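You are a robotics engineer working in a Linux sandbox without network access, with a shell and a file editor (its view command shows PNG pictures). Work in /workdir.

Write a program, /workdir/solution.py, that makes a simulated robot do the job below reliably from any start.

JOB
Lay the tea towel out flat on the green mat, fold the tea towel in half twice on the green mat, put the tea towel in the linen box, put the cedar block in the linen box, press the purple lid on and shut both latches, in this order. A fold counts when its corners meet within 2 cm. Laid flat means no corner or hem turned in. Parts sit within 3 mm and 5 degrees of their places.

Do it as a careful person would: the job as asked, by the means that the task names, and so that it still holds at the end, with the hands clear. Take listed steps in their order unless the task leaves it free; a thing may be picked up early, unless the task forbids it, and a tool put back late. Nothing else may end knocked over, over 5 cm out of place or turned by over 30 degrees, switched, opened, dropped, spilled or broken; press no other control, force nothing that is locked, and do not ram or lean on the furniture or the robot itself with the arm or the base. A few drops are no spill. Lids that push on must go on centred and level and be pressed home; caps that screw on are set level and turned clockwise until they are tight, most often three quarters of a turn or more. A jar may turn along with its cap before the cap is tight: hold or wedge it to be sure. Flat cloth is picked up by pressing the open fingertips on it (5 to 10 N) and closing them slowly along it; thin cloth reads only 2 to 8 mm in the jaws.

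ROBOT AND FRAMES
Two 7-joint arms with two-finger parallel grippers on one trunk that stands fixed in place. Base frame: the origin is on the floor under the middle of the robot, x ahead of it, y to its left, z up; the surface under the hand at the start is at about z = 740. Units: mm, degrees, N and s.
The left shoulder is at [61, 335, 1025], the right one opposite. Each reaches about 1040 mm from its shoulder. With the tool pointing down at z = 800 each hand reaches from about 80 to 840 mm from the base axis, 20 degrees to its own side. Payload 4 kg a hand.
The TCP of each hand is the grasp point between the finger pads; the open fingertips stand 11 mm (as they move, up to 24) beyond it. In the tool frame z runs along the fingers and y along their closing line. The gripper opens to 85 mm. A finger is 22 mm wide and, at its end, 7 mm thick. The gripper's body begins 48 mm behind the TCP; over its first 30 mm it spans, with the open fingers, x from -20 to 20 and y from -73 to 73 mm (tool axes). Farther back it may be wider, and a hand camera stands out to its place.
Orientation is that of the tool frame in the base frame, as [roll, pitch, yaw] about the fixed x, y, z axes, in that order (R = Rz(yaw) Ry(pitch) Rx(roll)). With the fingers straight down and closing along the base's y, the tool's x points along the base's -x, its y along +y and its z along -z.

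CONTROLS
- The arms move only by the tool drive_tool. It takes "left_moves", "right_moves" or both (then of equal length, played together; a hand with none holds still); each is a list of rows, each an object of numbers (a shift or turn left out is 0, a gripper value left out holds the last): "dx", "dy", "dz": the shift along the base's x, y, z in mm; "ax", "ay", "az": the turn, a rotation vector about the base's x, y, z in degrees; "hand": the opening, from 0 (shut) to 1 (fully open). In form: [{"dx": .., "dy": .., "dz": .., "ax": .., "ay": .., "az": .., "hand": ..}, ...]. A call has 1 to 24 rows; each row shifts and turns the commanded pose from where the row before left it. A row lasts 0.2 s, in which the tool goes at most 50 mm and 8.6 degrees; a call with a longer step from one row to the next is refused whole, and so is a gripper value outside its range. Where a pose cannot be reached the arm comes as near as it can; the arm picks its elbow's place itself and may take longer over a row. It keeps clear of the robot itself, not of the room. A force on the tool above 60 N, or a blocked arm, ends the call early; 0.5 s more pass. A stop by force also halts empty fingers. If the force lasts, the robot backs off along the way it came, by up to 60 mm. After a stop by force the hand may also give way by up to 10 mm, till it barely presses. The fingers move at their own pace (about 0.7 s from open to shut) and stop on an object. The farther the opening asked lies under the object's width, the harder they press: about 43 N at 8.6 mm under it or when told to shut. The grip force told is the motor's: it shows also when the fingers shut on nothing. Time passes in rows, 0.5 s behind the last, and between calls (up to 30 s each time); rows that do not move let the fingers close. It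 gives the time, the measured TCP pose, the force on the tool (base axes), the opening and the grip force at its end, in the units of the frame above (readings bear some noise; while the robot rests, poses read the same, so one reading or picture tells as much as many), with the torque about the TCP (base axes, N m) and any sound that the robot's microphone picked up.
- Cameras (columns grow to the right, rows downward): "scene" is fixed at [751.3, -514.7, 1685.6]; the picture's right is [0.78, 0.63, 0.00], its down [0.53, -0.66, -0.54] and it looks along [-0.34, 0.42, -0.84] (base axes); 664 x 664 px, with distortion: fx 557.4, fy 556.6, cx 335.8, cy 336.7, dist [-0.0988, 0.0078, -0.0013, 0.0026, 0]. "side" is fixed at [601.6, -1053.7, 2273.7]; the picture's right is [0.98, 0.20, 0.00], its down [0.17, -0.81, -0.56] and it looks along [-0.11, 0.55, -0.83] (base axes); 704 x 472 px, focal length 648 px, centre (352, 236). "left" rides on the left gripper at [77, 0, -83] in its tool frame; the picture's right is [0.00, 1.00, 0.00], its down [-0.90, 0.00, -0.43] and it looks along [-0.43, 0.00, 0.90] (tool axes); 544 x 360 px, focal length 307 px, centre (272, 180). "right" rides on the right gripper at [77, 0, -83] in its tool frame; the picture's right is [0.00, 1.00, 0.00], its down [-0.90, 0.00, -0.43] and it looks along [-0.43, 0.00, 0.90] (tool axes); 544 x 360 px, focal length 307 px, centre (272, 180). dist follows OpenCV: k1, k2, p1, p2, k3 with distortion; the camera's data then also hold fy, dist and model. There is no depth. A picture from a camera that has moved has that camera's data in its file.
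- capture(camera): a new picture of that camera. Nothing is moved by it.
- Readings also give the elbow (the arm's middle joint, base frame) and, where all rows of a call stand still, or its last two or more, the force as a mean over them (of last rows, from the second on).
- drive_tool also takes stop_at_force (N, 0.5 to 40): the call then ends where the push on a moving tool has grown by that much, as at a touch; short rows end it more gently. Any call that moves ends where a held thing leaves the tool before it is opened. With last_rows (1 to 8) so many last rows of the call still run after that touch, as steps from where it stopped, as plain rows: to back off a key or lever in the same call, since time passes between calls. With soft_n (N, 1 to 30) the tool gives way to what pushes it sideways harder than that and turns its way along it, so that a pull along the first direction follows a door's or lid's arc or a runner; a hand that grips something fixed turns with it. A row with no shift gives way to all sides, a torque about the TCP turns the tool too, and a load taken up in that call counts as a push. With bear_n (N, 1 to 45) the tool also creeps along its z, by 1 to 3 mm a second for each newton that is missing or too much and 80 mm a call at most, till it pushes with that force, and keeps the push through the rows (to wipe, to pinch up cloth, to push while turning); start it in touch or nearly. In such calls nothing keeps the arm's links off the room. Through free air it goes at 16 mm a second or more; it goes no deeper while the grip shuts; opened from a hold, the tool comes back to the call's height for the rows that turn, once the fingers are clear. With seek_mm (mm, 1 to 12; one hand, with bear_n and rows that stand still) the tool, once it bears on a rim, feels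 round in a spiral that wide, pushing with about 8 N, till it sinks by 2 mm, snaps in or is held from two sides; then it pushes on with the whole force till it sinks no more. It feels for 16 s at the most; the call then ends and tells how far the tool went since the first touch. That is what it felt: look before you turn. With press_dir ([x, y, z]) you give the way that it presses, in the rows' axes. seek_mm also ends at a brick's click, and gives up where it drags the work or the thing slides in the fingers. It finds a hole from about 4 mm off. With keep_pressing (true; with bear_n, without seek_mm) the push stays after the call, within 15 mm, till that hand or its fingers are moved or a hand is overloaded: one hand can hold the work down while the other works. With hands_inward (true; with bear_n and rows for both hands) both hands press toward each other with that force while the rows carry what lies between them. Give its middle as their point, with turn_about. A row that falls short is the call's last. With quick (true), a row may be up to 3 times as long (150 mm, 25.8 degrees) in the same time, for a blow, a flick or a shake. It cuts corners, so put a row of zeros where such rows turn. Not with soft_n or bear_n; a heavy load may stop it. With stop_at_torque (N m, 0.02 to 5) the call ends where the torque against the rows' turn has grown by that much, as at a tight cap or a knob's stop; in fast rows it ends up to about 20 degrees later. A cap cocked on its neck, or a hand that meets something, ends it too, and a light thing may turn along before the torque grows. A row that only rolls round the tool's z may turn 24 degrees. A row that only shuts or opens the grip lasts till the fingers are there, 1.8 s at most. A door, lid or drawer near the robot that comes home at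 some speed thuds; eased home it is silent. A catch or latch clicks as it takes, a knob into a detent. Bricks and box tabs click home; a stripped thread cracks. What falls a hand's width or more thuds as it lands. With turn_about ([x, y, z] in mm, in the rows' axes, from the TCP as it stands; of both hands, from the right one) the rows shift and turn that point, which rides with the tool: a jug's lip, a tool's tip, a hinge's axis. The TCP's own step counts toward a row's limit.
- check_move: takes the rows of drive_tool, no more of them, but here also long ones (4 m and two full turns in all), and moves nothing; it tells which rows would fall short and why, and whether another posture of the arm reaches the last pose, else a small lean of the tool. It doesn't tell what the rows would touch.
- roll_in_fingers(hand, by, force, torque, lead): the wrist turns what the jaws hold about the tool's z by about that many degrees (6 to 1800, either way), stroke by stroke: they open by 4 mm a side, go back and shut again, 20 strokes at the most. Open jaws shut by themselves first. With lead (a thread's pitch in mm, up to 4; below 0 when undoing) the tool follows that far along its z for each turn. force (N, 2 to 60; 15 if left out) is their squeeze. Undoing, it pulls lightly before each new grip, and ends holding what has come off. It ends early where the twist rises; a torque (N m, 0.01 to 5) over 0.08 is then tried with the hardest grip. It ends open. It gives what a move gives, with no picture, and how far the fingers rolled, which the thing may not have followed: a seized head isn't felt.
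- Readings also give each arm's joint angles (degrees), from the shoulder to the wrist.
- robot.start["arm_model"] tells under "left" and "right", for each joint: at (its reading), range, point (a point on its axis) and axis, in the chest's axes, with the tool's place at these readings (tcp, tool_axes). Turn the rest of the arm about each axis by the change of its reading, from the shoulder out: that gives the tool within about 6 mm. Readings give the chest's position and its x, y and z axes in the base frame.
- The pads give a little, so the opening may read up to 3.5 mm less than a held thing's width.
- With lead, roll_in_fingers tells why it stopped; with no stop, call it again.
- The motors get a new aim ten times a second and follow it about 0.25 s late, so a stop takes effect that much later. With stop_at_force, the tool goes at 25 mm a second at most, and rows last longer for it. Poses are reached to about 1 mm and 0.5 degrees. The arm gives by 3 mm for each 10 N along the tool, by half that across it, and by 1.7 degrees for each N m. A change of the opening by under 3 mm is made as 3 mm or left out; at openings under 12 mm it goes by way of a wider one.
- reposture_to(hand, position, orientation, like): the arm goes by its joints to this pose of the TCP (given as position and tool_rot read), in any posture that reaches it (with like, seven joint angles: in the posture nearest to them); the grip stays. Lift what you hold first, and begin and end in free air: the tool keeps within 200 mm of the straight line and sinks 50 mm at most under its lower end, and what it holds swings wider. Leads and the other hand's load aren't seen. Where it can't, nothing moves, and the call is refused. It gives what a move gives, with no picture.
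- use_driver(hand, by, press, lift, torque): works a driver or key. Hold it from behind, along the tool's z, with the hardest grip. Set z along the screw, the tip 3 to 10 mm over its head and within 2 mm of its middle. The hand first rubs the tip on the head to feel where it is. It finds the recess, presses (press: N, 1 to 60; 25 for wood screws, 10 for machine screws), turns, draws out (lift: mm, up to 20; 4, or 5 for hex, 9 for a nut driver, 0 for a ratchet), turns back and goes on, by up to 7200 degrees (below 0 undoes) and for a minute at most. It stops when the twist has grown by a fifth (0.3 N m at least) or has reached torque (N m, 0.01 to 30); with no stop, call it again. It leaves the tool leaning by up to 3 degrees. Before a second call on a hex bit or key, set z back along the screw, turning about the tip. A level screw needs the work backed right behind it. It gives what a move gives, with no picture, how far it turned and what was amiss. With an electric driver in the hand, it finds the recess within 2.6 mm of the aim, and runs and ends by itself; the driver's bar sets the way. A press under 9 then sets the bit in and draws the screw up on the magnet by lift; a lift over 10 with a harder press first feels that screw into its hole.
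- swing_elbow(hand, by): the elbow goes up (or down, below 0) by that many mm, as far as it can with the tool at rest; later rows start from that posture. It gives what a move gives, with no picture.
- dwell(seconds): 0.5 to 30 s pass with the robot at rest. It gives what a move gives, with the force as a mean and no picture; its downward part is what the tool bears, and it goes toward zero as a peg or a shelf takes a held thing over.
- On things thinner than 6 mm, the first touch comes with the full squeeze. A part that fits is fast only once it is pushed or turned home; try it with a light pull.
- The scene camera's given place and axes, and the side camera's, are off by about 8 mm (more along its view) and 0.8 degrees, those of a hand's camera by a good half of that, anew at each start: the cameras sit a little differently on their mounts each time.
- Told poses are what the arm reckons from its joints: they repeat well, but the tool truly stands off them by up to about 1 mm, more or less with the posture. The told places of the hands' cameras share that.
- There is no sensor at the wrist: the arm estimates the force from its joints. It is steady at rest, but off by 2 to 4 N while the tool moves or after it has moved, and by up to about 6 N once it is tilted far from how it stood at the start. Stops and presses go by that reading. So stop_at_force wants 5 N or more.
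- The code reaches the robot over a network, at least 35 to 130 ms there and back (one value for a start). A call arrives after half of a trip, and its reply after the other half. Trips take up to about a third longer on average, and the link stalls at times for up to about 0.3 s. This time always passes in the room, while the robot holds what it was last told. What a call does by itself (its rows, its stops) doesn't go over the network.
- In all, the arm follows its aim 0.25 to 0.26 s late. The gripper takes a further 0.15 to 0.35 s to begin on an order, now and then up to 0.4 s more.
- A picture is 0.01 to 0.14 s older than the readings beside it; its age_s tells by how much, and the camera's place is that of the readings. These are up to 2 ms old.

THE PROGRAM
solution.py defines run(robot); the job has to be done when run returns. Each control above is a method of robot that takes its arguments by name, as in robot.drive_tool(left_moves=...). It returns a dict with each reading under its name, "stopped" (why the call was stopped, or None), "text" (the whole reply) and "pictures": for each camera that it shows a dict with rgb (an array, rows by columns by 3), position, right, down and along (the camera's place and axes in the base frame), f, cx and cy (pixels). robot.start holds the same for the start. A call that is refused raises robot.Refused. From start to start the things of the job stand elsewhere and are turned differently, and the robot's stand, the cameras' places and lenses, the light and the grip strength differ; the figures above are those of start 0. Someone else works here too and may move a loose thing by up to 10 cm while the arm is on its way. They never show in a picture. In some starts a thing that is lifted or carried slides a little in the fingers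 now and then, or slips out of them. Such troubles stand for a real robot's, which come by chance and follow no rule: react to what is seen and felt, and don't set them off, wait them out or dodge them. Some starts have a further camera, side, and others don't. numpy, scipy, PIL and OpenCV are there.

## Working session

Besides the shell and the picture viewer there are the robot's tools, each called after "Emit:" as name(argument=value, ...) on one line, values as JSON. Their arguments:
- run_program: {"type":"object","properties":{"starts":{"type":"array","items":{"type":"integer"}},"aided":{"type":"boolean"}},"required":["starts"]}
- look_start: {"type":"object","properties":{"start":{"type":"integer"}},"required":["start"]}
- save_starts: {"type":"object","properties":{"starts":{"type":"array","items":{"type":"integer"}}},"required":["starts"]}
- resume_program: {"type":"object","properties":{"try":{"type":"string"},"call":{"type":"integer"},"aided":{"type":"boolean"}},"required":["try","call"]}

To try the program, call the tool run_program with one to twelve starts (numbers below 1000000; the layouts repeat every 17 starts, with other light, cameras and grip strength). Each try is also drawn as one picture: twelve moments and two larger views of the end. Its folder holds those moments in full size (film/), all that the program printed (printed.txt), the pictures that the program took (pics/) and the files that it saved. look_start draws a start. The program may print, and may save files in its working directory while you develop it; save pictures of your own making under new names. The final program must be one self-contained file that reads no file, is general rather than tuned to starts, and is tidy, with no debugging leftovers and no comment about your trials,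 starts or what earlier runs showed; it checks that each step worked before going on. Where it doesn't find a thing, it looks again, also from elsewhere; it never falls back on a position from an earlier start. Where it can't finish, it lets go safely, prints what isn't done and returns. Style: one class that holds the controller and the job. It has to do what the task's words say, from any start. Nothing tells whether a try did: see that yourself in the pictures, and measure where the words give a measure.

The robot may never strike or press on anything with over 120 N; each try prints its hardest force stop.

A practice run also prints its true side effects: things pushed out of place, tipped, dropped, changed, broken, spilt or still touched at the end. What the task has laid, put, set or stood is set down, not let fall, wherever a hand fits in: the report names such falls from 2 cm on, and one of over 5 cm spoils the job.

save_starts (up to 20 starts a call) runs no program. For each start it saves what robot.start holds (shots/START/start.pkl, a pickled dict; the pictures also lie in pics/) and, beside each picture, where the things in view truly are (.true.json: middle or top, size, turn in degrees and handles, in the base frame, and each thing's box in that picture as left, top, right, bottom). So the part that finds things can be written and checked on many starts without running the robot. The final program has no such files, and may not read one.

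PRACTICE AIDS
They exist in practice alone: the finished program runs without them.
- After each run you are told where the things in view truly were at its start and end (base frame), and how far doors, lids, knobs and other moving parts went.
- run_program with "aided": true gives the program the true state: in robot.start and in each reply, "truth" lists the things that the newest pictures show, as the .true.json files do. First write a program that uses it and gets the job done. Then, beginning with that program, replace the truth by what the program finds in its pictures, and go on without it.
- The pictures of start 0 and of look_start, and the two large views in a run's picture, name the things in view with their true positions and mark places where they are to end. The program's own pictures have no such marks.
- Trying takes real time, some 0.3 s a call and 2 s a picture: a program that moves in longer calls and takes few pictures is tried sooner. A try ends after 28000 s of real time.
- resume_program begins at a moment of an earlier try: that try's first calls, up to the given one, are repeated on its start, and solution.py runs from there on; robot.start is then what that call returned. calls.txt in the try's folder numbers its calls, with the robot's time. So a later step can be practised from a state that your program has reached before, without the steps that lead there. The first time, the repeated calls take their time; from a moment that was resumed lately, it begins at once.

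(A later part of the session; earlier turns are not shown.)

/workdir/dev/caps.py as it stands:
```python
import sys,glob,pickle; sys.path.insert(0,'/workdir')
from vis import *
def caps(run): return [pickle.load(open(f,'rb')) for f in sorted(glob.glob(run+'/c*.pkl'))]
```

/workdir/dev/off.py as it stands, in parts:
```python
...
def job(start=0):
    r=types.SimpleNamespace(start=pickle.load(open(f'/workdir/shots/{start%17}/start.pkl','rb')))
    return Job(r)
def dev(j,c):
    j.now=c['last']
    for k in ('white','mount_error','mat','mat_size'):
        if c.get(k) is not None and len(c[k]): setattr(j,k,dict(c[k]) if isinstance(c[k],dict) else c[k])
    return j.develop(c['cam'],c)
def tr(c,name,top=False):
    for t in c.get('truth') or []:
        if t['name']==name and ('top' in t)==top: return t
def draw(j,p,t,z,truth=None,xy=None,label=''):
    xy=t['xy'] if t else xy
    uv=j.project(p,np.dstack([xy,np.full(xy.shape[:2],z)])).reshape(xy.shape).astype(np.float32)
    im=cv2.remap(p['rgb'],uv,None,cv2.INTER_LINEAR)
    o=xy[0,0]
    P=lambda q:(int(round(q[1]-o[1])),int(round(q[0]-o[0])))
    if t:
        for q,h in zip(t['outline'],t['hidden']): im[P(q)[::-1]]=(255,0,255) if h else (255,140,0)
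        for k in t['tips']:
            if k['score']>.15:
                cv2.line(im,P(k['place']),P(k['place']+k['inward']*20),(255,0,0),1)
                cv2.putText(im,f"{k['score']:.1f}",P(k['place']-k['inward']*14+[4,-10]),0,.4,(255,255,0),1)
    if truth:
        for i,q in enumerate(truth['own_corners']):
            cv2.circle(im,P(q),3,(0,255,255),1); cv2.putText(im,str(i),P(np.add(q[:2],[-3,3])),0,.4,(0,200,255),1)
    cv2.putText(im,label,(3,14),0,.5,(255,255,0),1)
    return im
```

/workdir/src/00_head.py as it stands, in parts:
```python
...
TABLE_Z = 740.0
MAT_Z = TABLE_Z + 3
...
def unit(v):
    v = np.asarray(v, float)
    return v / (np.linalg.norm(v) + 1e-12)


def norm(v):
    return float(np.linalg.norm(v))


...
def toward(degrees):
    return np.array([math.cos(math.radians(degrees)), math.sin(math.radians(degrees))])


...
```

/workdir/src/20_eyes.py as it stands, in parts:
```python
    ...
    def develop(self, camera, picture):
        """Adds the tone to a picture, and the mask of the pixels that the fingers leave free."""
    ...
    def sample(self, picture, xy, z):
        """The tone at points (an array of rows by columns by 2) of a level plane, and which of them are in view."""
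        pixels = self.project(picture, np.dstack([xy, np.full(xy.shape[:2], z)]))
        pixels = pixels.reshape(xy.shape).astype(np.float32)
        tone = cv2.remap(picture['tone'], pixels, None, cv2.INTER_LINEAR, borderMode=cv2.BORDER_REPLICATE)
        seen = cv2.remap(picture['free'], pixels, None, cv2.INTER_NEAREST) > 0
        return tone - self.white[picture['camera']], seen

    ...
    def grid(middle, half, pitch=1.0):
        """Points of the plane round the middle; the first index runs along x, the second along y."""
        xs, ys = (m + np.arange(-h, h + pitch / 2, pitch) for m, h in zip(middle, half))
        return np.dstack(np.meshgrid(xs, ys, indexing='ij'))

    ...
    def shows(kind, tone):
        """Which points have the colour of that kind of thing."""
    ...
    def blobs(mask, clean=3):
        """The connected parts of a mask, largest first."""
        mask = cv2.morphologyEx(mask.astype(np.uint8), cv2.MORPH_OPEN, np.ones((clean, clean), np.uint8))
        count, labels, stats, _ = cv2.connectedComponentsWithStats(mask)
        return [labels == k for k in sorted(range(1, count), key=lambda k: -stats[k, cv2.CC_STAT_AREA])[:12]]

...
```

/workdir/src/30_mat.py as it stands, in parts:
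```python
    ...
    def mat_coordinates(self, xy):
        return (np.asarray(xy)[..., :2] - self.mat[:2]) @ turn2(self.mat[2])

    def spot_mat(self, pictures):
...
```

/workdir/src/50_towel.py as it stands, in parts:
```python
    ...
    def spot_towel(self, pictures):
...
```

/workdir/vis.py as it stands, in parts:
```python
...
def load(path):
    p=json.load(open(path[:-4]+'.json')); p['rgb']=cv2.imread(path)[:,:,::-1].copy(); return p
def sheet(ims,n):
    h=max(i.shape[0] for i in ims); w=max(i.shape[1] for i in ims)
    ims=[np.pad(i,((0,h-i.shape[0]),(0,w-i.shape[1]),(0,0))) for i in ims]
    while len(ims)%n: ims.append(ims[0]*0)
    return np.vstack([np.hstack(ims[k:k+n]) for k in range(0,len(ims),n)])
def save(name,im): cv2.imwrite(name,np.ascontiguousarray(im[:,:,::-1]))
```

View /workdir/v/a.png

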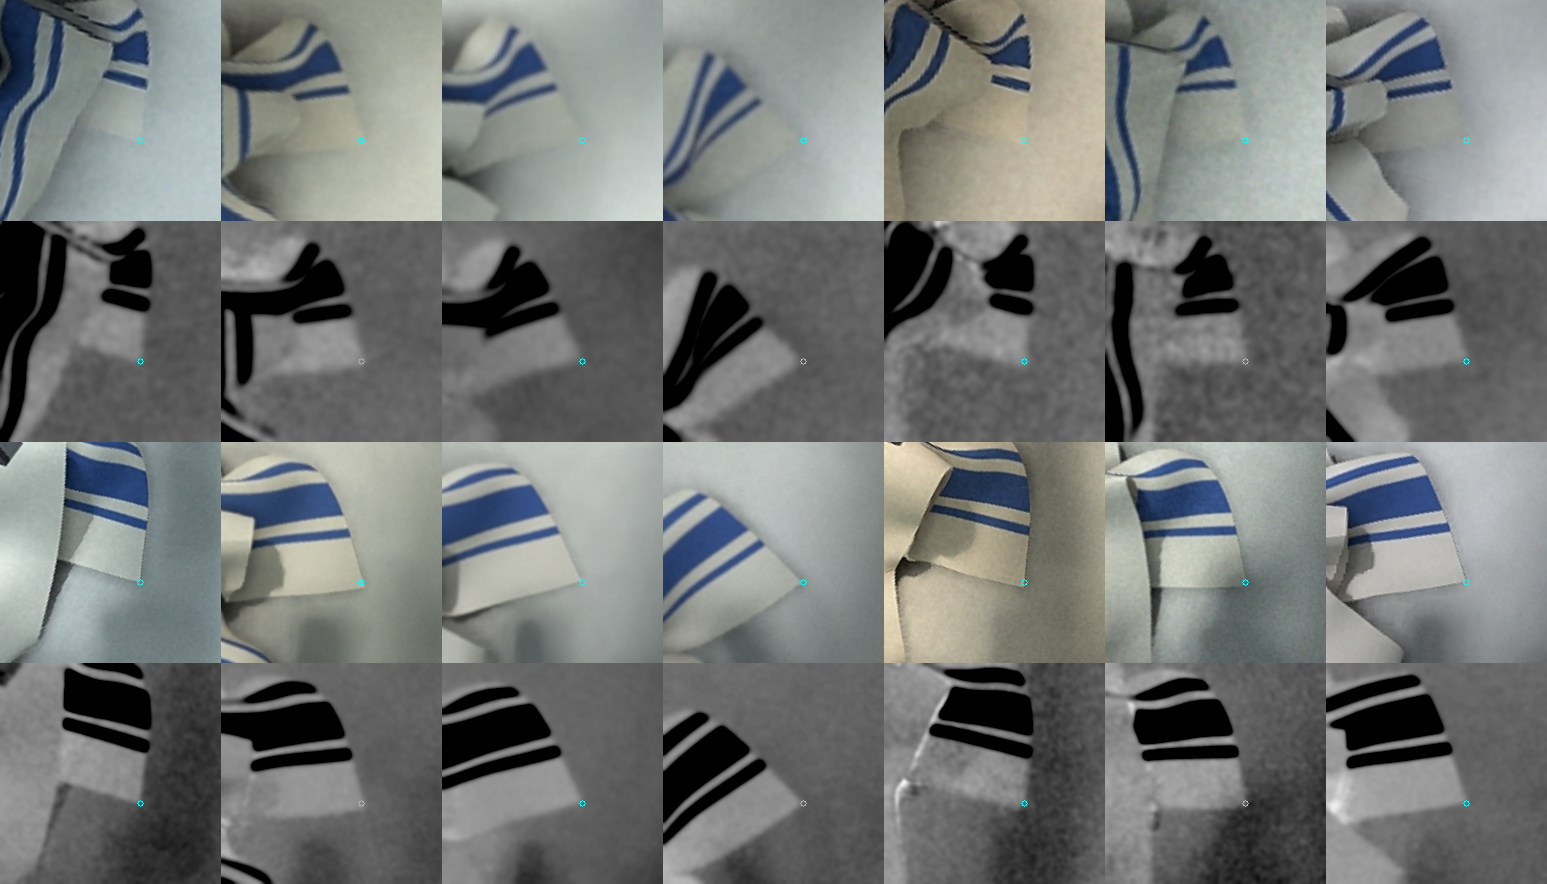

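```bash
cd /workdir && for r in 005 006 007 008 009 010 011 012 013; do echo == $r; grep -h 'look_at_mat' runs/${r}_*/log.txt | cut -c1-150; done; python3 - <<'EOF'
import sys; sys.path.insert(0,'/workdir/dev')
from off import *
ims=[]
for r in ('005_start2','006_start2','008_start2','013_start2'):
    j=job(2)
    cs=[c for c in caps('runs/'+r) if c['tag']=='look_at_mat']
    for c in cs[-1:] if r[:3]!='013' else cs[:2]:
        p=dev(j,c); xy=j.grid(j.mat[:2],(190,260)); im=draw(j,p,None,745,tr(c,'tea towel'),xy,r); ims.append(im)
save('v/a.png',sheet(ims,3))
print(tr(c,'tea towel'))
EOF
tail -n 22 dev/e8.py | head -40; ls runs
```

```text
== 005
[42s 85r] cap 10 left look_at_mat [[765,47,741],[655,-51,741],[696,-175,742],[814,-53,741]] 0.2 808.0
[75s 173r] cap 12 left look_at_mat [[538,18,744],[290,-118,751],[291,-119,748],[562,-32,751]] 0.4 777.0
[97s 239r] cap 13 left look_at_mat [[534,12,744],[269,-142,751],[272,-132,747],[564,-33,750]] 0.4 785.0
[116s 301r] cap 14 left look_at_mat [[534,8,744],[265,-145,756],[261,-135,768],[567,-34,749]] 0.4 786.0
[47s 122r] cap 10 left look_at_mat [[383,193,745],[520,29,744],[458,-5,746],[409,182,744]] 0.3 779.0
[82s 214r] cap 11 left look_at_mat [[578,129,749],[405,-51,754],[230,-92,762],[563,75,742]] 0.5 768.0
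[113s 336r] cap 12 left look_at_mat [[388,-102,748],[437,65,786],[491,54,746],[330,-86,748]] 0.3 794.0
[152s 483r] cap 14 left look_at_mat [[529,-91,744],[442,158,747],[415,214,744],[420,-117,745]] 0.4 787.0
[36s 64r] cap 10 left look_at_mat [[778,105,742],[675,-5,742],[679,-140,741],[851,34,741]] 0.3 795.0
[64s 126r] cap 12 left look_at_mat [[787,120,741],[683,11,742],[671,-150,741],[858,45,741]] 0.3 801.0
[109s 261r] cap 15 left look_at_mat [[462,43,748],[382,-179,768],[596,-183,767],[538,-204,742]] 0.3 780.0
[154s 407r] cap 17 left look_at_mat [[574,257,775],[404,-46,745],[577,-201,750],[397,120,753]] 0.6 775.0
[64s 169r] cap 11 left look_at_mat [[536,-79,745],[506,-139,765],[684,-222,741],[535,-164,744]] 0.2 786.0
[98s 294r] cap 12 left look_at_mat [[439,-33,744],[433,-75,776],[553,-37,752],[438,-7,755]] 0.3 790.0
[117s 325r] cap 13 left look_at_mat [[439,-33,744],[432,-74,775],[557,-32,745],[438,-7,755]] 0.3 787.0
[150s 442r] cap 14 left look_at_mat [[709,27,741],[517,28,753],[392,-117,744],[694,32,751]] 0.3 784.0
[44s 78r] cap 10 left look_at_mat [[698,65,742],[516,18,744],[340,39,745],[528,31,745]] 0.3 802.0
[76s 161r] cap 11 left look_at_mat [[604,-141,744],[419,38,744],[303,178,771],[472,-73,744]] 0.5 772.0
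[114s 297r] cap 13 left look_at_mat [[467,-256,744],[323,111,744],[571,176,754],[431,-124,765]] 0.6 787.0
[135s 341r] cap 14 left look_at_mat [[464,-246,744],[324,109,744],[570,169,749],[425,-120,765]] 0.6 784.0
[57s 139r] cap 10 left look_at_mat [[549,46,744],[290,-133,745],[379,-174,747],[455,72,744]] 0.4 778.0
[81s 202r] cap 11 left look_at_mat [[542,43,744],[278,-133,745],[345,-236,746],[454,70,746]] 0.4 778.0
[100s 254r] cap 12 left look_at_mat [[548,47,744],[278,-133,745],[342,-229,746],[464,74,744]] 0.4 777.0
[135s 398r] cap 14 left look_at_mat [[362,161,744],[305,-184,744],[395,-166,744],[317,88,745]] 0.4 777.0
== 006
[191s 106r] cap 8 left look_at_mat [[317,216,765],[315,-148,745],[591,-158,744],[503,220,744]] 0.8 773.0
== 007
[228s 104r] cap 2 left look_at_mat [[313,226,745],[320,-165,746],[584,-150,745],[569,190,744]] 1.0 762.0
[258s 185r] cap 5 left look_at_mat [[417,236,748],[391,-156,745],[414,-163,744],[412,222,745]] 0.4 778.0
[280s 257r] cap 9 left look_at_mat [[385,-25,744],[425,-44,748],[488,-5,749],[459,31,746]] 0.2 785.0
== 008
[228s 120r] cap 5 left look_at_mat [[314,237,747],[321,-150,747],[593,-150,748],[579,210,744]] 1.0 759.0
[259s 214r] cap 7 left look_at_mat [[402,258,747],[400,-136,748],[410,-141,744],[409,251,744]] 0.5 761.0
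== 009
[226s 35r] cap 3 left look_at_mat [[328,224,748],[318,-153,746],[589,-174,760],[578,186,744]] 0.9 766.0
== 010
[227s 135r] cap 7 left look_at_mat [[309,231,749],[340,-100,744],[580,-156,747],[547,216,744]] 0.9 773.0
== 011
[224s 130r] cap 5 left look_at_mat [[331,223,754],[356,-169,746],[533,-158,745],[576,228,744]] 0.8 773.0
== 012
[240s 28r] cap 1 left look_at_mat [[308,231,749],[374,-100,750],[581,-155,749],[547,216,744]] 0.8 779.0
[252s 60r] cap 2 left look_at_mat [[324,240,749],[373,-95,745],[581,-155,749],[593,228,744]] 0.9 770.0
== 013
[240s 23r] cap 1 left look_at_mat [[314,237,748],[321,-150,747],[596,-153,744],[590,234,744]] 1.0 753.0
[280s 106r] cap 3 left look_at_mat [[295,71,747],[304,67,744],[578,64,744],[572,71,744]] 0.5 758.0
[302s 169r] cap 7 left look_at_mat [[390,79,749],[318,-114,744],[489,-107,744],[474,71,746]] 0.4 780.0
{'name': 'tea towel', 'centre': [436.0, -25.0, 745.0], 'corners': [[295.0, 71.0, 747.0], [296.0, -124.0, 756.0], [574.0, -123.0, 757.0], [572.0, 71.0, 744.0]], 'top_z': 758.0, 'own_corners': [[295.0, 71.0, 747.0], [304.0, 67.0, 744.0], [578.0, 64.0, 744.0], [572.0, 71.0, 744.0]], 'lies_open': 0.52}
        s.move_pair(yaws, span, 5, [(-170, 310), (-165, 270), (-60, 180), (70, 65), (124, 20)], step=35)
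        s.move_pair(yaws, span - 16, 5, [(126, 4)], step=5)
        s.shoot('left'); s.shoot('right')
        s.drive({hand: [{}] * 3 for hand in SIDE}, bear_n=4, press_dir=[0, 0, -1]); s.trace('down')
        s.drive({h: [{'dy': 0.02, 'hand': 14 / 85}, {'dy': side * 4., 'hand': 20 / 85}] + [{'dy': side * 3.5, 'hand': w / 85} for w in (26, 32, 38, 44, 50)] + [{'dy': side * 3.5}, {'dy': side * 2.}] for h, side in SIDE.items()})
        s.trace('opened'); s.shoot('left'); s.shoot('right')
        s.lift(SIDE, 70, step=25)
        s.look_at_mat()
        c = C(s); poses = {}
        for h, a, b, o in (('left', 0, 3, 1), ('right', 1, 2, 0)):
            e1 = unit(c[b] - c[a]); e2 = np.array([e1[1], -e1[0]]); e2 *= np.sign(e2 @ (c[o] - c[a]))
            poses[h] = s.plan_pinch(h, np.r_[(c[a] + c[b]) / 2 + e2 * 14, 745], heading(e1)); yaws[h] = poses[h][3]
        s.travel({h: [s.level(h), s.above(h, p, 130)] for h, p in poses.items()}, opening=46)
        pinch(s, poses, 46)
        s.move_pair(yaws, s.span(), 15, [(0, 150), (-50, 160)], step=30)
        taut(s); span = s.span() - 4; s.peek('drape')
        s.move_pair(yaws, span, 25, [(-40, 128), (10, 75), (60, 28), (80, 8)], step=25)
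        s.grip(SIDE, 20)
        s.move({h: [shifted(s.pose(h), 6, 0, 10), shifted(s.pose(h), 15, 0, 60)] for h in SIDE}, step=15)
        s.look_at_mat()
    except Exception:
        import traceback; s.say(traceback.format_exc())
002_start0
003_start0
003_start12
003_start2
003_start7
004_start12
004_start14
004_start2
004_start8
005_start0
005_start12
005_start2
005_start5
005_start7
005_start9
006_start2
007_start2
008_start2
009_start2
010_start2
011_start2
012_start2
013_start2
014_start2
015_start2
016_start2
017_start2
018_start2
019_start2
020_start2
021_start2
022_start2
023_start2
024_start2
025_start2
026_start2
027_start2
028_start2
029_start2
030_start2
031_start17
031_start18
031_start20
031_start21
031_start22
031_start23
031_start25
031_start27
031_start28
031_start30
032_start17
032_start18
032_start20
032_start22
032_start23
032_start28
032_start30
033_start17
033_start22
034_start17
034_start22
035_start17
035_start22
035_start25
035_start31
035_start33
036_start17
036_start22
036_start31
```

View /workdir/v/a.png

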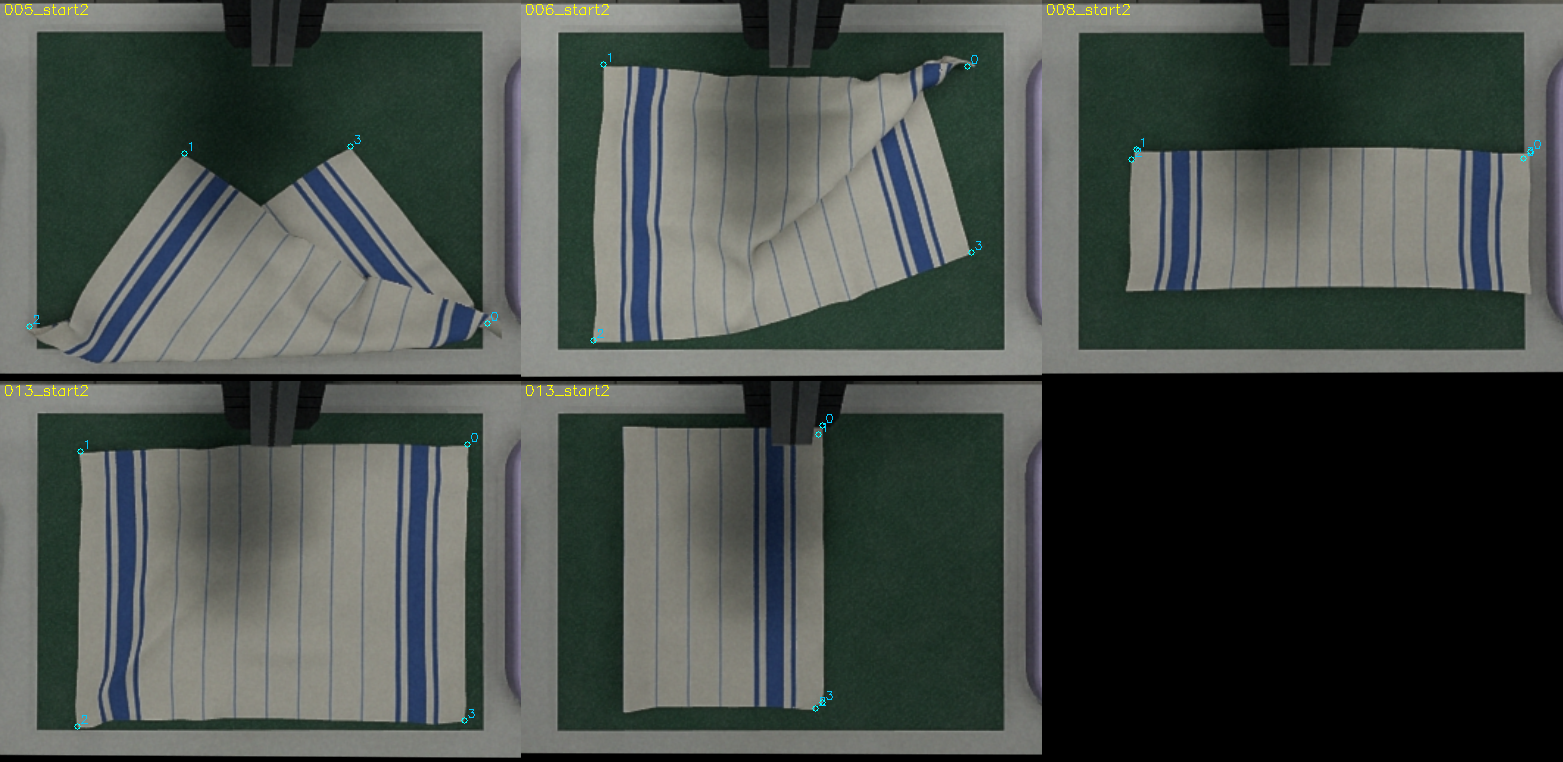

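```bash
cd /workdir && cat > src/40_towelsee.py <<'EOF'
    # ---------------------------------------------------------------- seeing the towel

    def over_mat(self, xy, margin=0.0):
        return np.all(np.abs(self.mat_coordinates(xy)) < self.mat_size / 2 - margin, axis=-1)

    def see_towel(self, picture, middle, half, z=MAT_Z + 2):
        """The towel in a picture, as a dict of its maps, outline, area, tips and bare corners; None if it isn't there."""
        xy = self.grid(middle, half)
        tone, seen = self.sample(picture, xy, z)
        stripe = self.shows('stripe', tone) & seen
        pale = np.abs(tone[..., 1] + 0.015) < 0.135
        cloth = np.where(self.over_mat(xy, 4), pale, self.shows('linen', cv2.GaussianBlur(tone, (0, 0), 1.2)) | stripe) & seen
        cloth = cv2.morphologyEx(cloth.astype(np.uint8), cv2.MORPH_CLOSE, cv2.getStructuringElement(cv2.MORPH_ELLIPSE, (9, 9)))
        parts = [part for part in self.blobs(cloth) if part.sum() > 3000 and (part & stripe).sum() > 150]
        if not parts:
            return None
        cloth = ndimage.binary_fill_holes(parts[0])
        outline = max(cv2.findContours(cloth.astype(np.uint8), cv2.RETR_EXTERNAL, cv2.CHAIN_APPROX_NONE)[0], key=len)[:, 0, ::-1]
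        seen[[0, -1]] = seen[:, [0, -1]] = False
        to_stripe = ndimage.distance_transform_edt(~ndimage.binary_opening(stripe & cloth, np.ones((2, 2))))
        towel = dict(xy=xy, tone=tone, cloth=cloth, area=float(cloth.sum()), middle=xy[cloth].mean(0), outline=xy[tuple(outline.T)],
                     to_stripe=to_stripe[tuple(outline.T)], hidden=ndimage.distance_transform_edt(seen)[tuple(outline.T)] < 4)
        towel['tips'] = self.tips(towel)
        towel['corners'] = self.corners(xy, tone, seen, (to_stripe > 18) & (to_stripe < 38))
        return towel

    def tips(self, towel):
        """The sharp points of the outline, best first. Each has its place, the way into the cloth
        and a score that is high where it looks like a corner: white, at a hem's width from the stripes."""
        line = ndimage.gaussian_filter1d(towel['outline'], 1.5, axis=0, mode='wrap')
        run = np.r_[0, np.cumsum(np.linalg.norm(np.diff(line, axis=0, append=line[:1]), axis=1))]

        def along(distance):
            return np.column_stack([np.interp(run[:-1] + distance, run[:-1], line[:, k], period=run[-1]) for k in (0, 1)])

        ahead, behind = along(24) - line, along(-24) - line
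        turning = np.sign(np.sum(line[:, 0] * np.roll(line[:, 1], -1) - line[:, 1] * np.roll(line[:, 0], -1)))
        angle = np.degrees(turning * (np.arctan2(*behind.T[::-1]) - np.arctan2(*ahead.T[::-1]))) % 360
        sharpest = (angle == ndimage.minimum_filter1d(angle, 31, mode='wrap')) & (angle < 135) & ~towel['hidden']
        found = []
        for k in np.flatnonzero(sharpest):
            score = np.interp(angle[k], (100, 140), (1, 0)) * np.interp(towel['to_stripe'][k], (5, 20, 33, 50), (0.3, 1, 1, 0.1))
            found.append(dict(place=line[k], inward=unit(unit(ahead[k]) + unit(behind[k])), score=score))
        return sorted(found, key=lambda tip: -tip['score'])

    def corners(self, xy, tone, seen, likely):
        """The corners that lie flat and bare, best first. Each has its place, the ways of its long and its short
        edge, and a score. They are told by their pattern: a square of linen, and the stripes that end beside it."""
        warm, green = tone[..., 0], tone[..., 1]
        maps = np.dstack([np.clip(warm, -0.04, 0.13), np.clip((-warm - np.abs(green)) / 0.45, 0, 1), seen])
        maps = cv2.GaussianBlur(maps.astype(np.float32), (0, 0), 1.3)

        def match(places, angle, turn):
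            def mean(longs, shorts):
                offsets = np.array([toward(angle) * u + toward(angle + turn) * v for u in longs for v in shorts])
                at = (places[:, None] + offsets - xy[0, 0])[..., ::-1].astype(np.float32)
                return cv2.remap(maps, at, None, cv2.INTER_LINEAR).mean(1).T

            hem, bars = (4, 10, 16, 22), (29, 41, 45, 49)
            inner, outer = (mean([3], hem), mean(hem, [3])), (mean([-3], hem), mean(hem, [-3]))
            step = np.prod([np.maximum(a[0] - b[0], 0) * (b[2] > 0.9) for a, b in zip(inner, outer)], axis=0) ** 0.5
            stripes = mean(bars, (5, 11, 17))[1] - mean(bars[:3], [-8])[1] - 2 * mean((8, 19), (5, 17))[1]
            return step / 0.1 * np.maximum(stripes, 0)

        def best_fits(places, angles, turns):
            ways = list(itertools.product(angles, turns))
            scores = np.array([match(places, *way) for way in ways])
            return scores.max(0), [ways[k] for k in scores.argmax(0)]

        places, found = xy[::3, ::3][likely[::3, ::3]], []
        if len(places):
            scores, ways = best_fits(places, range(0, 360, 10), (90, -90))
            while scores.max() > 0.15 and len(found) < 5:
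                k = scores.argmax()
                near = self.grid(places[k], (3, 3), 0.5).reshape(-1, 2)
                fine, fine_ways = best_fits(near, ways[k][0] + np.arange(-8, 9, 2), ways[k][1:])
                angle, turn = fine_ways[fine.argmax()]
                found.append(dict(place=near[fine.argmax()], long=toward(angle), short=toward(angle + turn), score=fine.max()))
                scores[np.linalg.norm(places - places[k], axis=1) < 25] = 0
        return sorted((corner for corner in found if corner['score'] > 0.25), key=lambda corner: -corner['score'])

EOF
python3 - <<'EOF'
s=open('dev/off.py').read()
s=s.replace("    if truth:\n","""        for k in t.get('corners',[]):
            cv2.line(im,P(k['place']),P(k['place']+k['long']*45),(255,0,255),1); cv2.line(im,P(k['place']),P(k['place']+k['short']*22),(0,255,0),1)
            cv2.putText(im,f"{k['score']:.2f}",P(k['place']+(k['long']+k['short'])*14+[4,-10]),0,.4,(255,60,60),1)
    if truth:\n""")
open('dev/off.py','w').write(s)
EOF
cat > dev/t_heap.py <<'EOF'
import sys,time; sys.path.insert(0,'/workdir/dev')
from off import *
ims=[]
for r in sorted(glob.glob('runs/032*'),key=lambda r:int(r.split('start')[1])):
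    s=int(r.split('start')[1]); j=job(s); cs=caps(r)
    for c in (cs[8],cs[9],cs[10]):
        p=dev(j,c); T=tr(c,'tea towel') or T
        mid=np.array(T['centre'][:2]) if c is not cs[10] else np.array(T['own_corners'][0][:2])
        t0=time.time(); t=j.see_towel(p,mid,(160,190) if c is not cs[10] else (90,90),742); dt=time.time()-t0
        print(s,c['cam'],c['tag'],'%.1fs'%dt,[(round(float(k['score']),2),int(np.linalg.norm(np.array(T['own_corners'])[:,:2]-k['place'],axis=1).argmin()),round(float(np.linalg.norm(np.array(T['own_corners'])[:,:2]-k['place'],axis=1).min()),1)) for k in (t['corners'] if t else [])])
        if c is cs[8]:
            im=draw(j,p,t,742,T,None,str(s)); ims.append(np.clip(im*(190/np.percentile(im,90)),0,255).astype(np.uint8))
save('v/a.png',sheet(ims,4))
EOF
python3 dev/t_heap.py
```

```text
17 left look_at_heap 0.2s []
17 right look_at_heap 0.3s [(0.54, 3, 58.4), (0.36, 0, 1.6), (0.31, 1, 58.9)]
17 left tip 0.1s [(0.57, 0, 1.6), (0.35, 0, 44.4)]
18 left look_at_heap 0.3s [(0.36, 1, 29.0), (0.35, 0, 1.8), (0.27, 1, 64.9)]
18 right look_at_heap 0.3s [(0.31, 0, 1.0), (0.29, 3, 58.9), (0.27, 1, 66.0)]
18 left tip 0.1s [(0.43, 0, 2.2)]
20 left look_at_heap 0.1s [(0.26, 1, 63.5)]
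20 right look_at_heap 0.3s [(0.31, 0, 0.7), (0.29, 1, 66.2)]
20 left tip 0.1s [(0.44, 0, 1.8)]
22 left look_at_heap 0.3s [(0.35, 3, 75.7), (0.33, 0, 1.8), (0.29, 2, 29.1)]
22 right look_at_heap 0.3s [(0.31, 0, 3.2), (0.28, 2, 21.8)]
22 left tip 0.1s [(0.46, 0, 1.6), (0.25, 3, 61.9)]
23 left look_at_heap 0.3s [(0.48, 3, 65.7), (0.37, 1, 31.7), (0.29, 1, 65.4)]
23 right look_at_heap 0.3s [(0.52, 3, 65.7), (0.3, 0, 1.4), (0.27, 0, 77.6)]
23 left tip 0.1s [(0.5, 0, 1.5)]
28 left look_at_heap 0.3s [(0.36, 0, 1.4), (0.25, 1, 69.7)]
28 right look_at_heap 0.3s [(0.33, 0, 3.4), (0.27, 3, 1.8)]
28 left tip 0.1s [(0.57, 0, 1.0), (0.26, 0, 39.0)]
30 left look_at_heap 0.3s [(0.51, 3, 68.6), (0.39, 0, 1.0), (0.29, 1, 19.1), (0.28, 3, 22.7), (0.26, 3, 48.1)]
30 right look_at_heap 0.3s [(0.46, 3, 69.3), (0.34, 0, 1.0)]
30 left tip 0.1s [(0.5, 0, 1.6), (0.27, 3, 45.8)]
```

View /workdir/v/a.png

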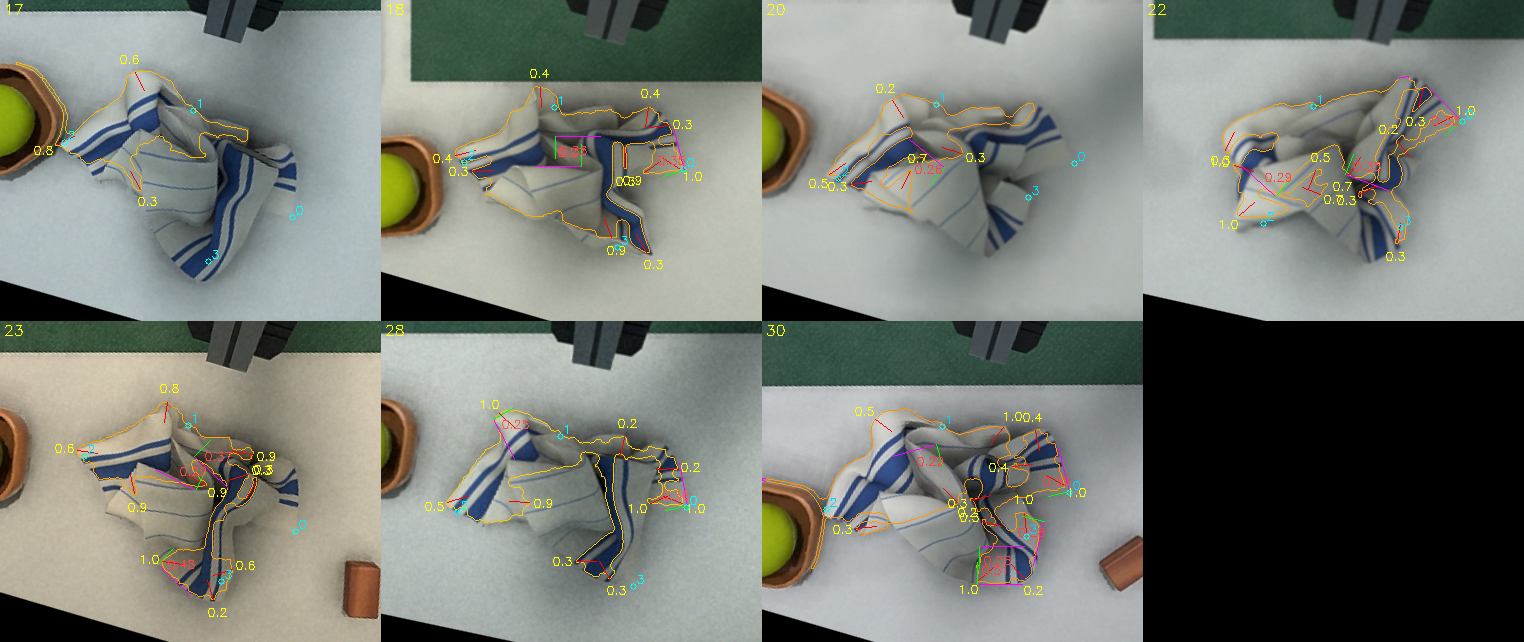

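```bash
cd /workdir && cat > dev/t_heap.py <<'EOF'
import sys,time; sys.path.insert(0,'/workdir/dev')
from off import *
for r in sorted(glob.glob('runs/032*'),key=lambda r:int(r.split('start')[1])):
    s=int(r.split('start')[1]); j=job(s); cs=caps(r)
    for c in (cs[8],cs[10]):
        p=dev(j,c); T=tr(c,'tea towel') or T
        mid=np.array(T['centre'][:2]) if c is not cs[10] else np.array(T['own_corners'][0][:2])
        xy=j.grid(mid,(160,190) if c is not cs[10] else (90,90)); tone,seen=j.sample(p,xy,742)
        stripe=j.shows('stripe',tone)&seen; d=ndimage.distance_transform_edt(~ndimage.binary_opening(stripe,np.ones((2,2))))
        for k in j.corners(xy,tone,seen,(d>18)&(d<38)):
            e=np.linalg.norm(np.array(T['own_corners'])[:,:2]-k['place'],axis=1)
            out=[]
            for a,b in ((k['long'],k['short']),(k['short'],k['long'])):
                pts=k['place']+np.array([[a*u+b*v for v in (4,10,16,22)] for u in (12,3,-3,-12)])
                t=j.sample(p,pts,742)[0].mean(1); out.append(('w',np.round(t[:,0]*100).astype(int).tolist(),'b',np.round((t[:,2]-t[3,2])*100).astype(int).tolist()[:3]))
            print(s,c['tag'][:4],'%.2f'%k['score'],'TRUE ' if e.min()<4 else 'false',str(out).replace("'",'').replace(', ',' '))
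EOF
python3 dev/t_heap.py
```

```text
17 look 0.52 false [(w [3 4 -7 2] b [-3 -1 -13]) (w [3 4 -1 -2] b [-15 -10 -17])]
17 look 0.37 TRUE  [(w [5 4 -1 -1] b [-4 0 -5]) (w [5 4 -1 -2] b [-10 -3 -6])]
17 tip 0.57 TRUE  [(w [5 5 -1 -2] b [12 12 -3]) (w [4 4 -4 -5] b [33 25 1])]
17 tip 0.35 false [(w [5 5 -1 -1] b [5 15 -15]) (w [5 6 4 4] b [-9 -55 -3])]
18 look 0.36 false [(w [5 5 3 -22] b [40 37 25]) (w [3 8 -6 5] b [-7 -57 -31])]
18 look 0.35 TRUE  [(w [6 4 0 0] b [-10 -6 -6]) (w [5 5 0 -1] b [-9 -5 -8])]
18 look 0.27 false [(w [5 6 -15 -4] b [-6 4 -18]) (w [5 7 4 -4] b [-11 -45 -14])]
18 tip 0.43 TRUE  [(w [5 5 0 -1] b [32 27 6]) (w [5 5 0 0] b [13 10 1])]
20 look 0.34 TRUE  [(w [3 3 -2 -2] b [-5 -5 -5]) (w [4 3 -1 -2] b [-4 -2 -6])]
20 look 0.26 false [(w [4 4 -7 2] b [10 6 -4]) (w [3 5 3 5] b [25 -2 -18])]
20 tip 0.44 TRUE  [(w [6 5 0 -1] b [23 18 4]) (w [6 6 1 0] b [4 4 -4])]
22 look 0.35 false [(w [6 8 4 4] b [40 23 -14]) (w [6 5 -10 -7] b [63 39 -41])]
22 look 0.33 TRUE  [(w [4 3 -1 -1] b [-9 -7 -6]) (w [5 4 -2 -1] b [-4 -4 -6])]
22 look 0.29 false [(w [7 6 -3 2] b [13 11 -1]) (w [6 7 2 4] b [-7 -9 -6])]
22 tip 0.46 TRUE  [(w [5 5 -1 -1] b [17 12 0]) (w [5 5 -1 0] b [2 0 -9])]
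22 tip 0.25 false [(w [8 5 -3 -1] b [31 32 -48]) (w [7 7 3 2] b [8 9 -3])]
23 look 0.48 false [(w [6 4 -3 5] b [-7 -6 -15]) (w [6 6 1 -2] b [-21 -14 -19])]
23 look 0.40 TRUE  [(w [5 5 -1 0] b [-5 -2 -3]) (w [5 5 0 0] b [-8 -3 -5])]
23 look 0.37 false [(w [7 7 3 4] b [-41 -29 -14]) (w [-2 9 -2 4] b [-16 -54 3])]
23 look 0.29 false [(w [7 4 1 0] b [13 12 1]) (w [5 9 -2 2] b [-49 -76 -17])]
23 tip 0.50 TRUE  [(w [4 4 -2 -3] b [5 6 -5]) (w [4 3 -5 -5] b [32 22 -4])]
28 look 0.36 TRUE  [(w [5 3 -1 -3] b [-4 -3 -6]) (w [4 3 -1 -2] b [-9 -5 -9])]
28 look 0.25 false [(w [6 6 3 2] b [6 2 -5]) (w [6 6 3 3] b [22 11 -3])]
28 tip 0.57 TRUE  [(w [5 4 -3 -4] b [40 21 -1]) (w [6 5 -3 -3] b [14 4 -3])]
28 tip 0.26 false [(w [6 5 0 -1] b [27 19 3]) (w [7 6 4 6] b [11 5 -71])]
30 look 0.51 false [(w [5 6 -4 5] b [19 7 -9]) (w [6 5 0 0] b [-17 -10 -16])]
30 look 0.39 TRUE  [(w [4 4 -1 -1] b [-8 -8 -6]) (w [4 4 -1 -2] b [-11 -11 -9])]
30 look 0.29 false [(w [6 6 2 6] b [58 33 8]) (w [4 6 -1 6] b [7 -6 -16])]
30 look 0.28 false [(w [6 5 2 0] b [25 20 8]) (w [6 5 0 -1] b [-2 -6 -17])]
30 look 0.26 false [(w [5 4 -1 3] b [-1 -5 -9]) (w [5 3 -1 -17] b [32 19 10])]
30 tip 0.50 TRUE  [(w [6 6 0 -1] b [32 28 7]) (w [6 6 0 0] b [3 2 -4])]
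30 tip 0.27 false [(w [9 8 4 5] b [-19 -12 -46]) (w [7 12 8 8] b [4 -22 7])]
```

```bash
cd /workdir && grep -h "taut\|span" runs/005_start2/log.txt runs/006*/log.txt runs/007*/log.txt runs/008*/log.txt runs/013*/log.txt | cut -c1-210; sed -n 1,28p dev/e8.py | cut -c1-220 | tail -n 20; sed -n 1,30p src/60_things.py
```

```text
[91s 197r] taut L [471,211,1095,162,0,0] z=1095.1 F=[-1.1,0.2,0.2] w=2.4 g=4 R [471,-131,1095,-156,0,0] z=1094.7 F=[-0.9,-0.4,-0.2] w=2.8 g=4 
[94s 206r] taut L [471,257,1095,162,0,0] z=1095.3 F=[0.4,0.5,0.0] w=0.0 g=9 R [470,-177,1095,-156,0,0] z=1094.9 F=[-0.8,-0.6,-1.1] w=2.8 g=4 in row 13 (left hand): the force
[94s 206r] span 434.8 trail 1
[94s 208r] cap 14 scene taut [[501,41,750],[450,-145,857],[467,-184,1053],[579,-121,744]] 0.2 1083.0
[135s 344r] taut L [472,202,1094,152,0,0] z=1094.5 F=[-1.0,-0.7,1.5] w=0.8 g=34 R [470,-122,1094,-168,0,0] z=1094.0 F=[-0.3,-0.9,0.9] w=2.8 g=4 
[138s 362r] taut L [472,261,1094,152,0,0] z=1094.5 F=[-0.2,-3.0,0.4] w=0.8 g=33 R [470,-180,1094,-168,0,0] z=1094.2 F=[0.2,2.1,-0.4] w=3.2 g=5 
[138s 362r] span 441.5 trail -1
[138s 364r] cap 16 scene taut [[471,286,1052],[455,-26,892],[450,-185,1076],[455,123,887]] 0.2 1085.0
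[178s 66r] taut L [471,178,1095,120,0,0] z=1095.4 F=[-1.3,-1.6,0.2] w=3.6 g=34 R [471,-118,1096,-182,0,0] z=1095.5 F=[0.4,2.2,-0.3] w=2.4 g=34 in row 6 (right hand): the force
[178s 68r] cap 6 scene taut [[471,214,1101],[456,-123,1054],[486,-171,856],[513,184,896]] 0.2 1102.0
[213s 70r] taut L [409,180,1080,180,-1,0] z=1080.4 F=[-0.4,-3.1,0.3] w=2.4 g=34 R [410,-124,1081,-180,0,0] z=1080.9 F=[-1.3,3.2,0.2] w=2.4 g=34 in row 3 (right hand): the force
[212s 59r] taut L [410,190,1081,180,0,0] z=1080.9 F=[-1.3,-1.8,-0.2] w=2.4 g=34 R [409,-129,1079,-180,0,0] z=1079.3 F=[-0.3,1.9,0.3] w=1.5 g=34 in row 3 (right hand): the force
[248s 184r] taut L [390,230,922,84,0,0] z=921.8 F=[0.4,-3.0,1.8] w=2.4 g=34 R [389,-140,922,-90,0,0] z=922.2 F=[-0.3,0.6,-0.2] w=2.4 g=34 in row 5 (right hand): the force
[266s 80r] taut L [568,127,976,181,-1,0] z=976.1 F=[-3.0,0.7,0.4] w=2.8 g=8 R [311,126,979,-179,0,0] z=978.7 F=[2.2,-0.2,0.3] w=2.4 g=34 in row 3 (right hand): the force
[292s 139r] taut L [360,48,925,180,0,0] z=924.9 F=[-0.6,-3.5,1.3] w=2.4 g=34 R [360,-105,923,-180,0,0] z=922.9 F=[-0.5,3.7,0.6] w=2.0 g=34 in row 3 (right hand): the force
    way = unit(s.pose('left')[:2] - s.pose('right')[:2]) * 40
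    s.move({hand: shifted(s.pose(hand), *(side * way)) for hand, side in SIDE.items()}, step=4, stop_at_force=force)
    s.trace('taut')
def run(robot):
    s = Dev(robot); s.restore(ST)
    try:
        c = C(s); poses = {}; yaws = {}
        for h, a, b, o in (('left', 3, 2, 0), ('right', 2, 3, 1)):
            e1 = unit(c[b] - c[a]); e2 = np.array([e1[1], -e1[0]]); e2 *= np.sign(e2 @ (c[o] - c[a]))
            swing = wrap(90 - heading(e1), 180)
            poses[h] = s.plan_pinch(h, np.r_[c[a] + e1 * 27 + e2 * 12, 745], heading(e1), swing); yaws[h] = poses[h][3] + swing
        s.travel({h: [s.level(h), s.above(h, p, 130)] for h, p in poses.items()}, opening=44)
        pinch(s, poses, 44)
        s.move({hand: [s.above(hand, s.pose(hand), 60), pose] for hand, pose in s.pair_poses(yaws, s.span() - 20, -30, 0, 320).items()})
        taut(s)
        span = s.span() - 6
        s.move_pair(yaws, span, 5, [(-170, 310), (-165, 270), (-60, 180), (70, 65), (124, 20)], step=35)
        s.move_pair(yaws, span - 16, 5, [(126, 4)], step=5)
        s.shoot('left'); s.shoot('right')
        s.drive({hand: [{}] * 3 for hand in SIDE}, bear_n=4, press_dir=[0, 0, -1]); s.trace('down')
    # ---------------------------------------------------------------- seeing the box, the lid and the block

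    def patches(self, picture, kind, z, near=None, half=230):
        """The patches of a colour on a level plane, round a place or all over the table, largest first.
        Each has its points, its area, its rectangle, and the tones that lie round it."""
        pitch = 2.0 if near is None else 0.5 if half < 120 else 1.0
        xy = self.grid((580, 0), (440, 720), pitch) if near is None else self.grid(near[:2], (half, half), pitch)
        tone, seen = self.sample(picture, xy, z)
        found = []
        for blob in self.blobs(self.shows(kind, tone) & seen, 3 if near is None else 5):
            gap = cv2.distanceTransform((~blob).astype(np.uint8), cv2.DIST_L2, 3) * pitch
            middle, angle, size = self.rectangle(xy[blob])
            found.append(dict(points=xy[blob], area=blob.sum() * pitch ** 2, middle=middle, angle=angle, size=size,
                              around=tone[(gap > 5) & (gap < 18) & seen], whole=seen[gap < 3].all()))
        return [patch for patch in found if len(patch['around'])]

    def see_block(self, picture, near=None, half=230, z=TABLE_Z):
        """The block's x, y and heading, or None."""
        for patch in self.patches(picture, 'cedar', z + BLOCK_SIZE[2] * 0.6, near, half):
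            warm = np.mean(patch['around'][:, 0] > 0.3)
            if patch['whole'] and 36 < patch['size'][0] < 76 and 800 < patch['area'] < 3300 and warm < 0.06:
                return np.r_[patch['middle'], patch['angle']]
        return None

    def see_lid(self, picture, near=None, half=260):
        """The lid's x, y and heading, roughly and from its outline, or None."""
        for patch in self.patches(picture, 'lid', TABLE_Z + 30, near, half):
            if np.all(np.abs(patch['size'] / LID_SIZE - 1.1) < 0.35) and patch['area'] > 35000:
                return np.r_[patch['middle'], patch['angle']]
        return None
```

```bash
cd /workdir && cp src/50_towel.py dev/old_50_towel.txt && python3 - <<'EOF'
s=open('src/40_towelsee.py').read()
s=s.replace("""        towel['corners'] = self.corners(xy, tone, seen, (to_stripe > 18) & (to_stripe < 38))
""","""        towel['corners'] = self.see_corners(picture, middle, half, z)
""")
s=s.replace("def corners(self, xy, tone, seen, likely):","def see_corners(self, picture, middle, half, z):")
s=s.replace("""        warm, green = tone[..., 0], tone[..., 1]
""","""        xy = self.grid(middle, half)
        tone, seen = self.sample(picture, xy, z)
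        warm, green = tone[..., 0], tone[..., 1]
        to_stripe = ndimage.distance_transform_edt(~ndimage.binary_opening(self.shows('stripe', tone) & seen, np.ones((2, 2))))
""")
s=s.replace("""            inner, outer = (mean([3], hem), mean(hem, [3])), (mean([-3], hem), mean(hem, [-3]))
            step = np.prod([np.maximum(a[0] - b[0], 0) * (b[2] > 0.9) for a, b in zip(inner, outer)], axis=0) ** 0.5
            stripes = mean(bars, (5, 11, 17))[1] - mean(bars[:3], [-8])[1] - 2 * mean((8, 19), (5, 17))[1]
            return step / 0.1 * np.maximum(stripes, 0)
""","""            strips = np.array([[mean([depth], hem), mean(hem, [depth])] for depth in (11, 3, -3, -11)])
            steps = (strips[:2, :, 0].min(0) - strips[2:, :, 0].max(0)) * (strips[2, :, 2] > 0.9)
            stripes = mean(bars, (5, 11, 17))[1] - mean(bars[:3], [-8])[1] - 2 * mean((8, 19), (5, 17))[1]
            return np.maximum(steps, 0).prod(0) ** 0.5 / 0.1 * np.maximum(stripes, 0)
""")
s=s.replace("places, found = xy[::3, ::3][likely[::3, ::3]], []","places, found = xy[::3, ::3][np.abs(to_stripe[::3, ::3] - 28) < 10], []")
s=s.replace("scores.max() > 0.15 and","scores.max() > 0.12 and").replace("corner['score'] > 0.25","corner['score'] > 0.2")
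s+='''    def spot_towel(self, picture, near=None):
        """Where the blue stripes lie thickest, or None."""
        xy = self.grid(self.mat[:2] + [150, 0], (380, 520), 2) if near is None else self.grid(near[:2], (220, 220), 2)
        tone, seen = self.sample(picture, xy, TABLE_Z + 20)
        pale = cv2.blur(((np.abs(tone[..., 0]) < 0.2) & (np.abs(tone[..., 1]) < 0.08) & seen).astype(np.float32), (25, 25))
        votes = cv2.GaussianBlur((self.shows('stripe', tone) & seen & (pale > 0.25)).astype(np.float32), (0, 0), 35)
        return xy[np.unravel_index(votes.argmax(), votes.shape)] if votes.max() > 0.02 else None

'''
open('src/40_towelsee.py','w').write(s)
EOF
cat > dev/t_heap.py <<'EOF'
import sys,time; sys.path.insert(0,'/workdir/dev')
from off import *
for r in sorted(glob.glob('runs/032*'),key=lambda r:int(r.split('start')[1])):
    s=int(r.split('start')[1]); j=job(s); cs=caps(r); out=[]
    for c in (cs[8],cs[9],cs[10]):
        p=dev(j,c); T=tr(c,'tea towel') or T
        mid=np.array(T['centre'][:2]) if c is not cs[10] else np.array(T['own_corners'][0][:2])
        ks=j.see_corners(p,mid,(160,190) if c is not cs[10] else (90,90),742)
        out.append([(round(float(k['score']),2),int(np.linalg.norm(np.array(T['own_corners'])[:,:2]-k['place'],axis=1).argmin()),round(float(np.linalg.norm(np.array(T['own_corners'])[:,:2]-k['place'],axis=1).min()),1)) for k in ks])
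        if c is cs[8]: out.append(np.round(j.spot_towel(p)-mid).tolist())
    print(s,*out)
for s in range(17):
    j=job(s); ps=[j.develop(c,p) for c,p in j.robot.start['pictures'].items()]; j.mat=j.spot_mat(ps)
    T=[t for t in json.load(open(glob.glob(f'shots/{s}/pics/*scene.true.json')[0])) if t['name']=='tea towel'] if 0 else None
    print(s,[(p['camera'],None if (q:=j.spot_towel(p)) is None else np.round(q-j.mat[:2]).tolist()) for p in ps])
EOF
python3 dev/t_heap.py
```

```text
Traceback (most recent call last):
  File "/workdir/dev/t_heap.py", line 10, in <module>
    if c is cs[8]: out.append(np.round(j.spot_towel(p)-mid).tolist())
                                       ~~~~~~~~~~~~^^^
  File "sol", line 682, in spot_towel
  File "sol", line 304, in sample
  File "sol", line 283, in project
  File "sol", line 272, in camera_frame
TypeError: string indices must be integers, not 'str'
```

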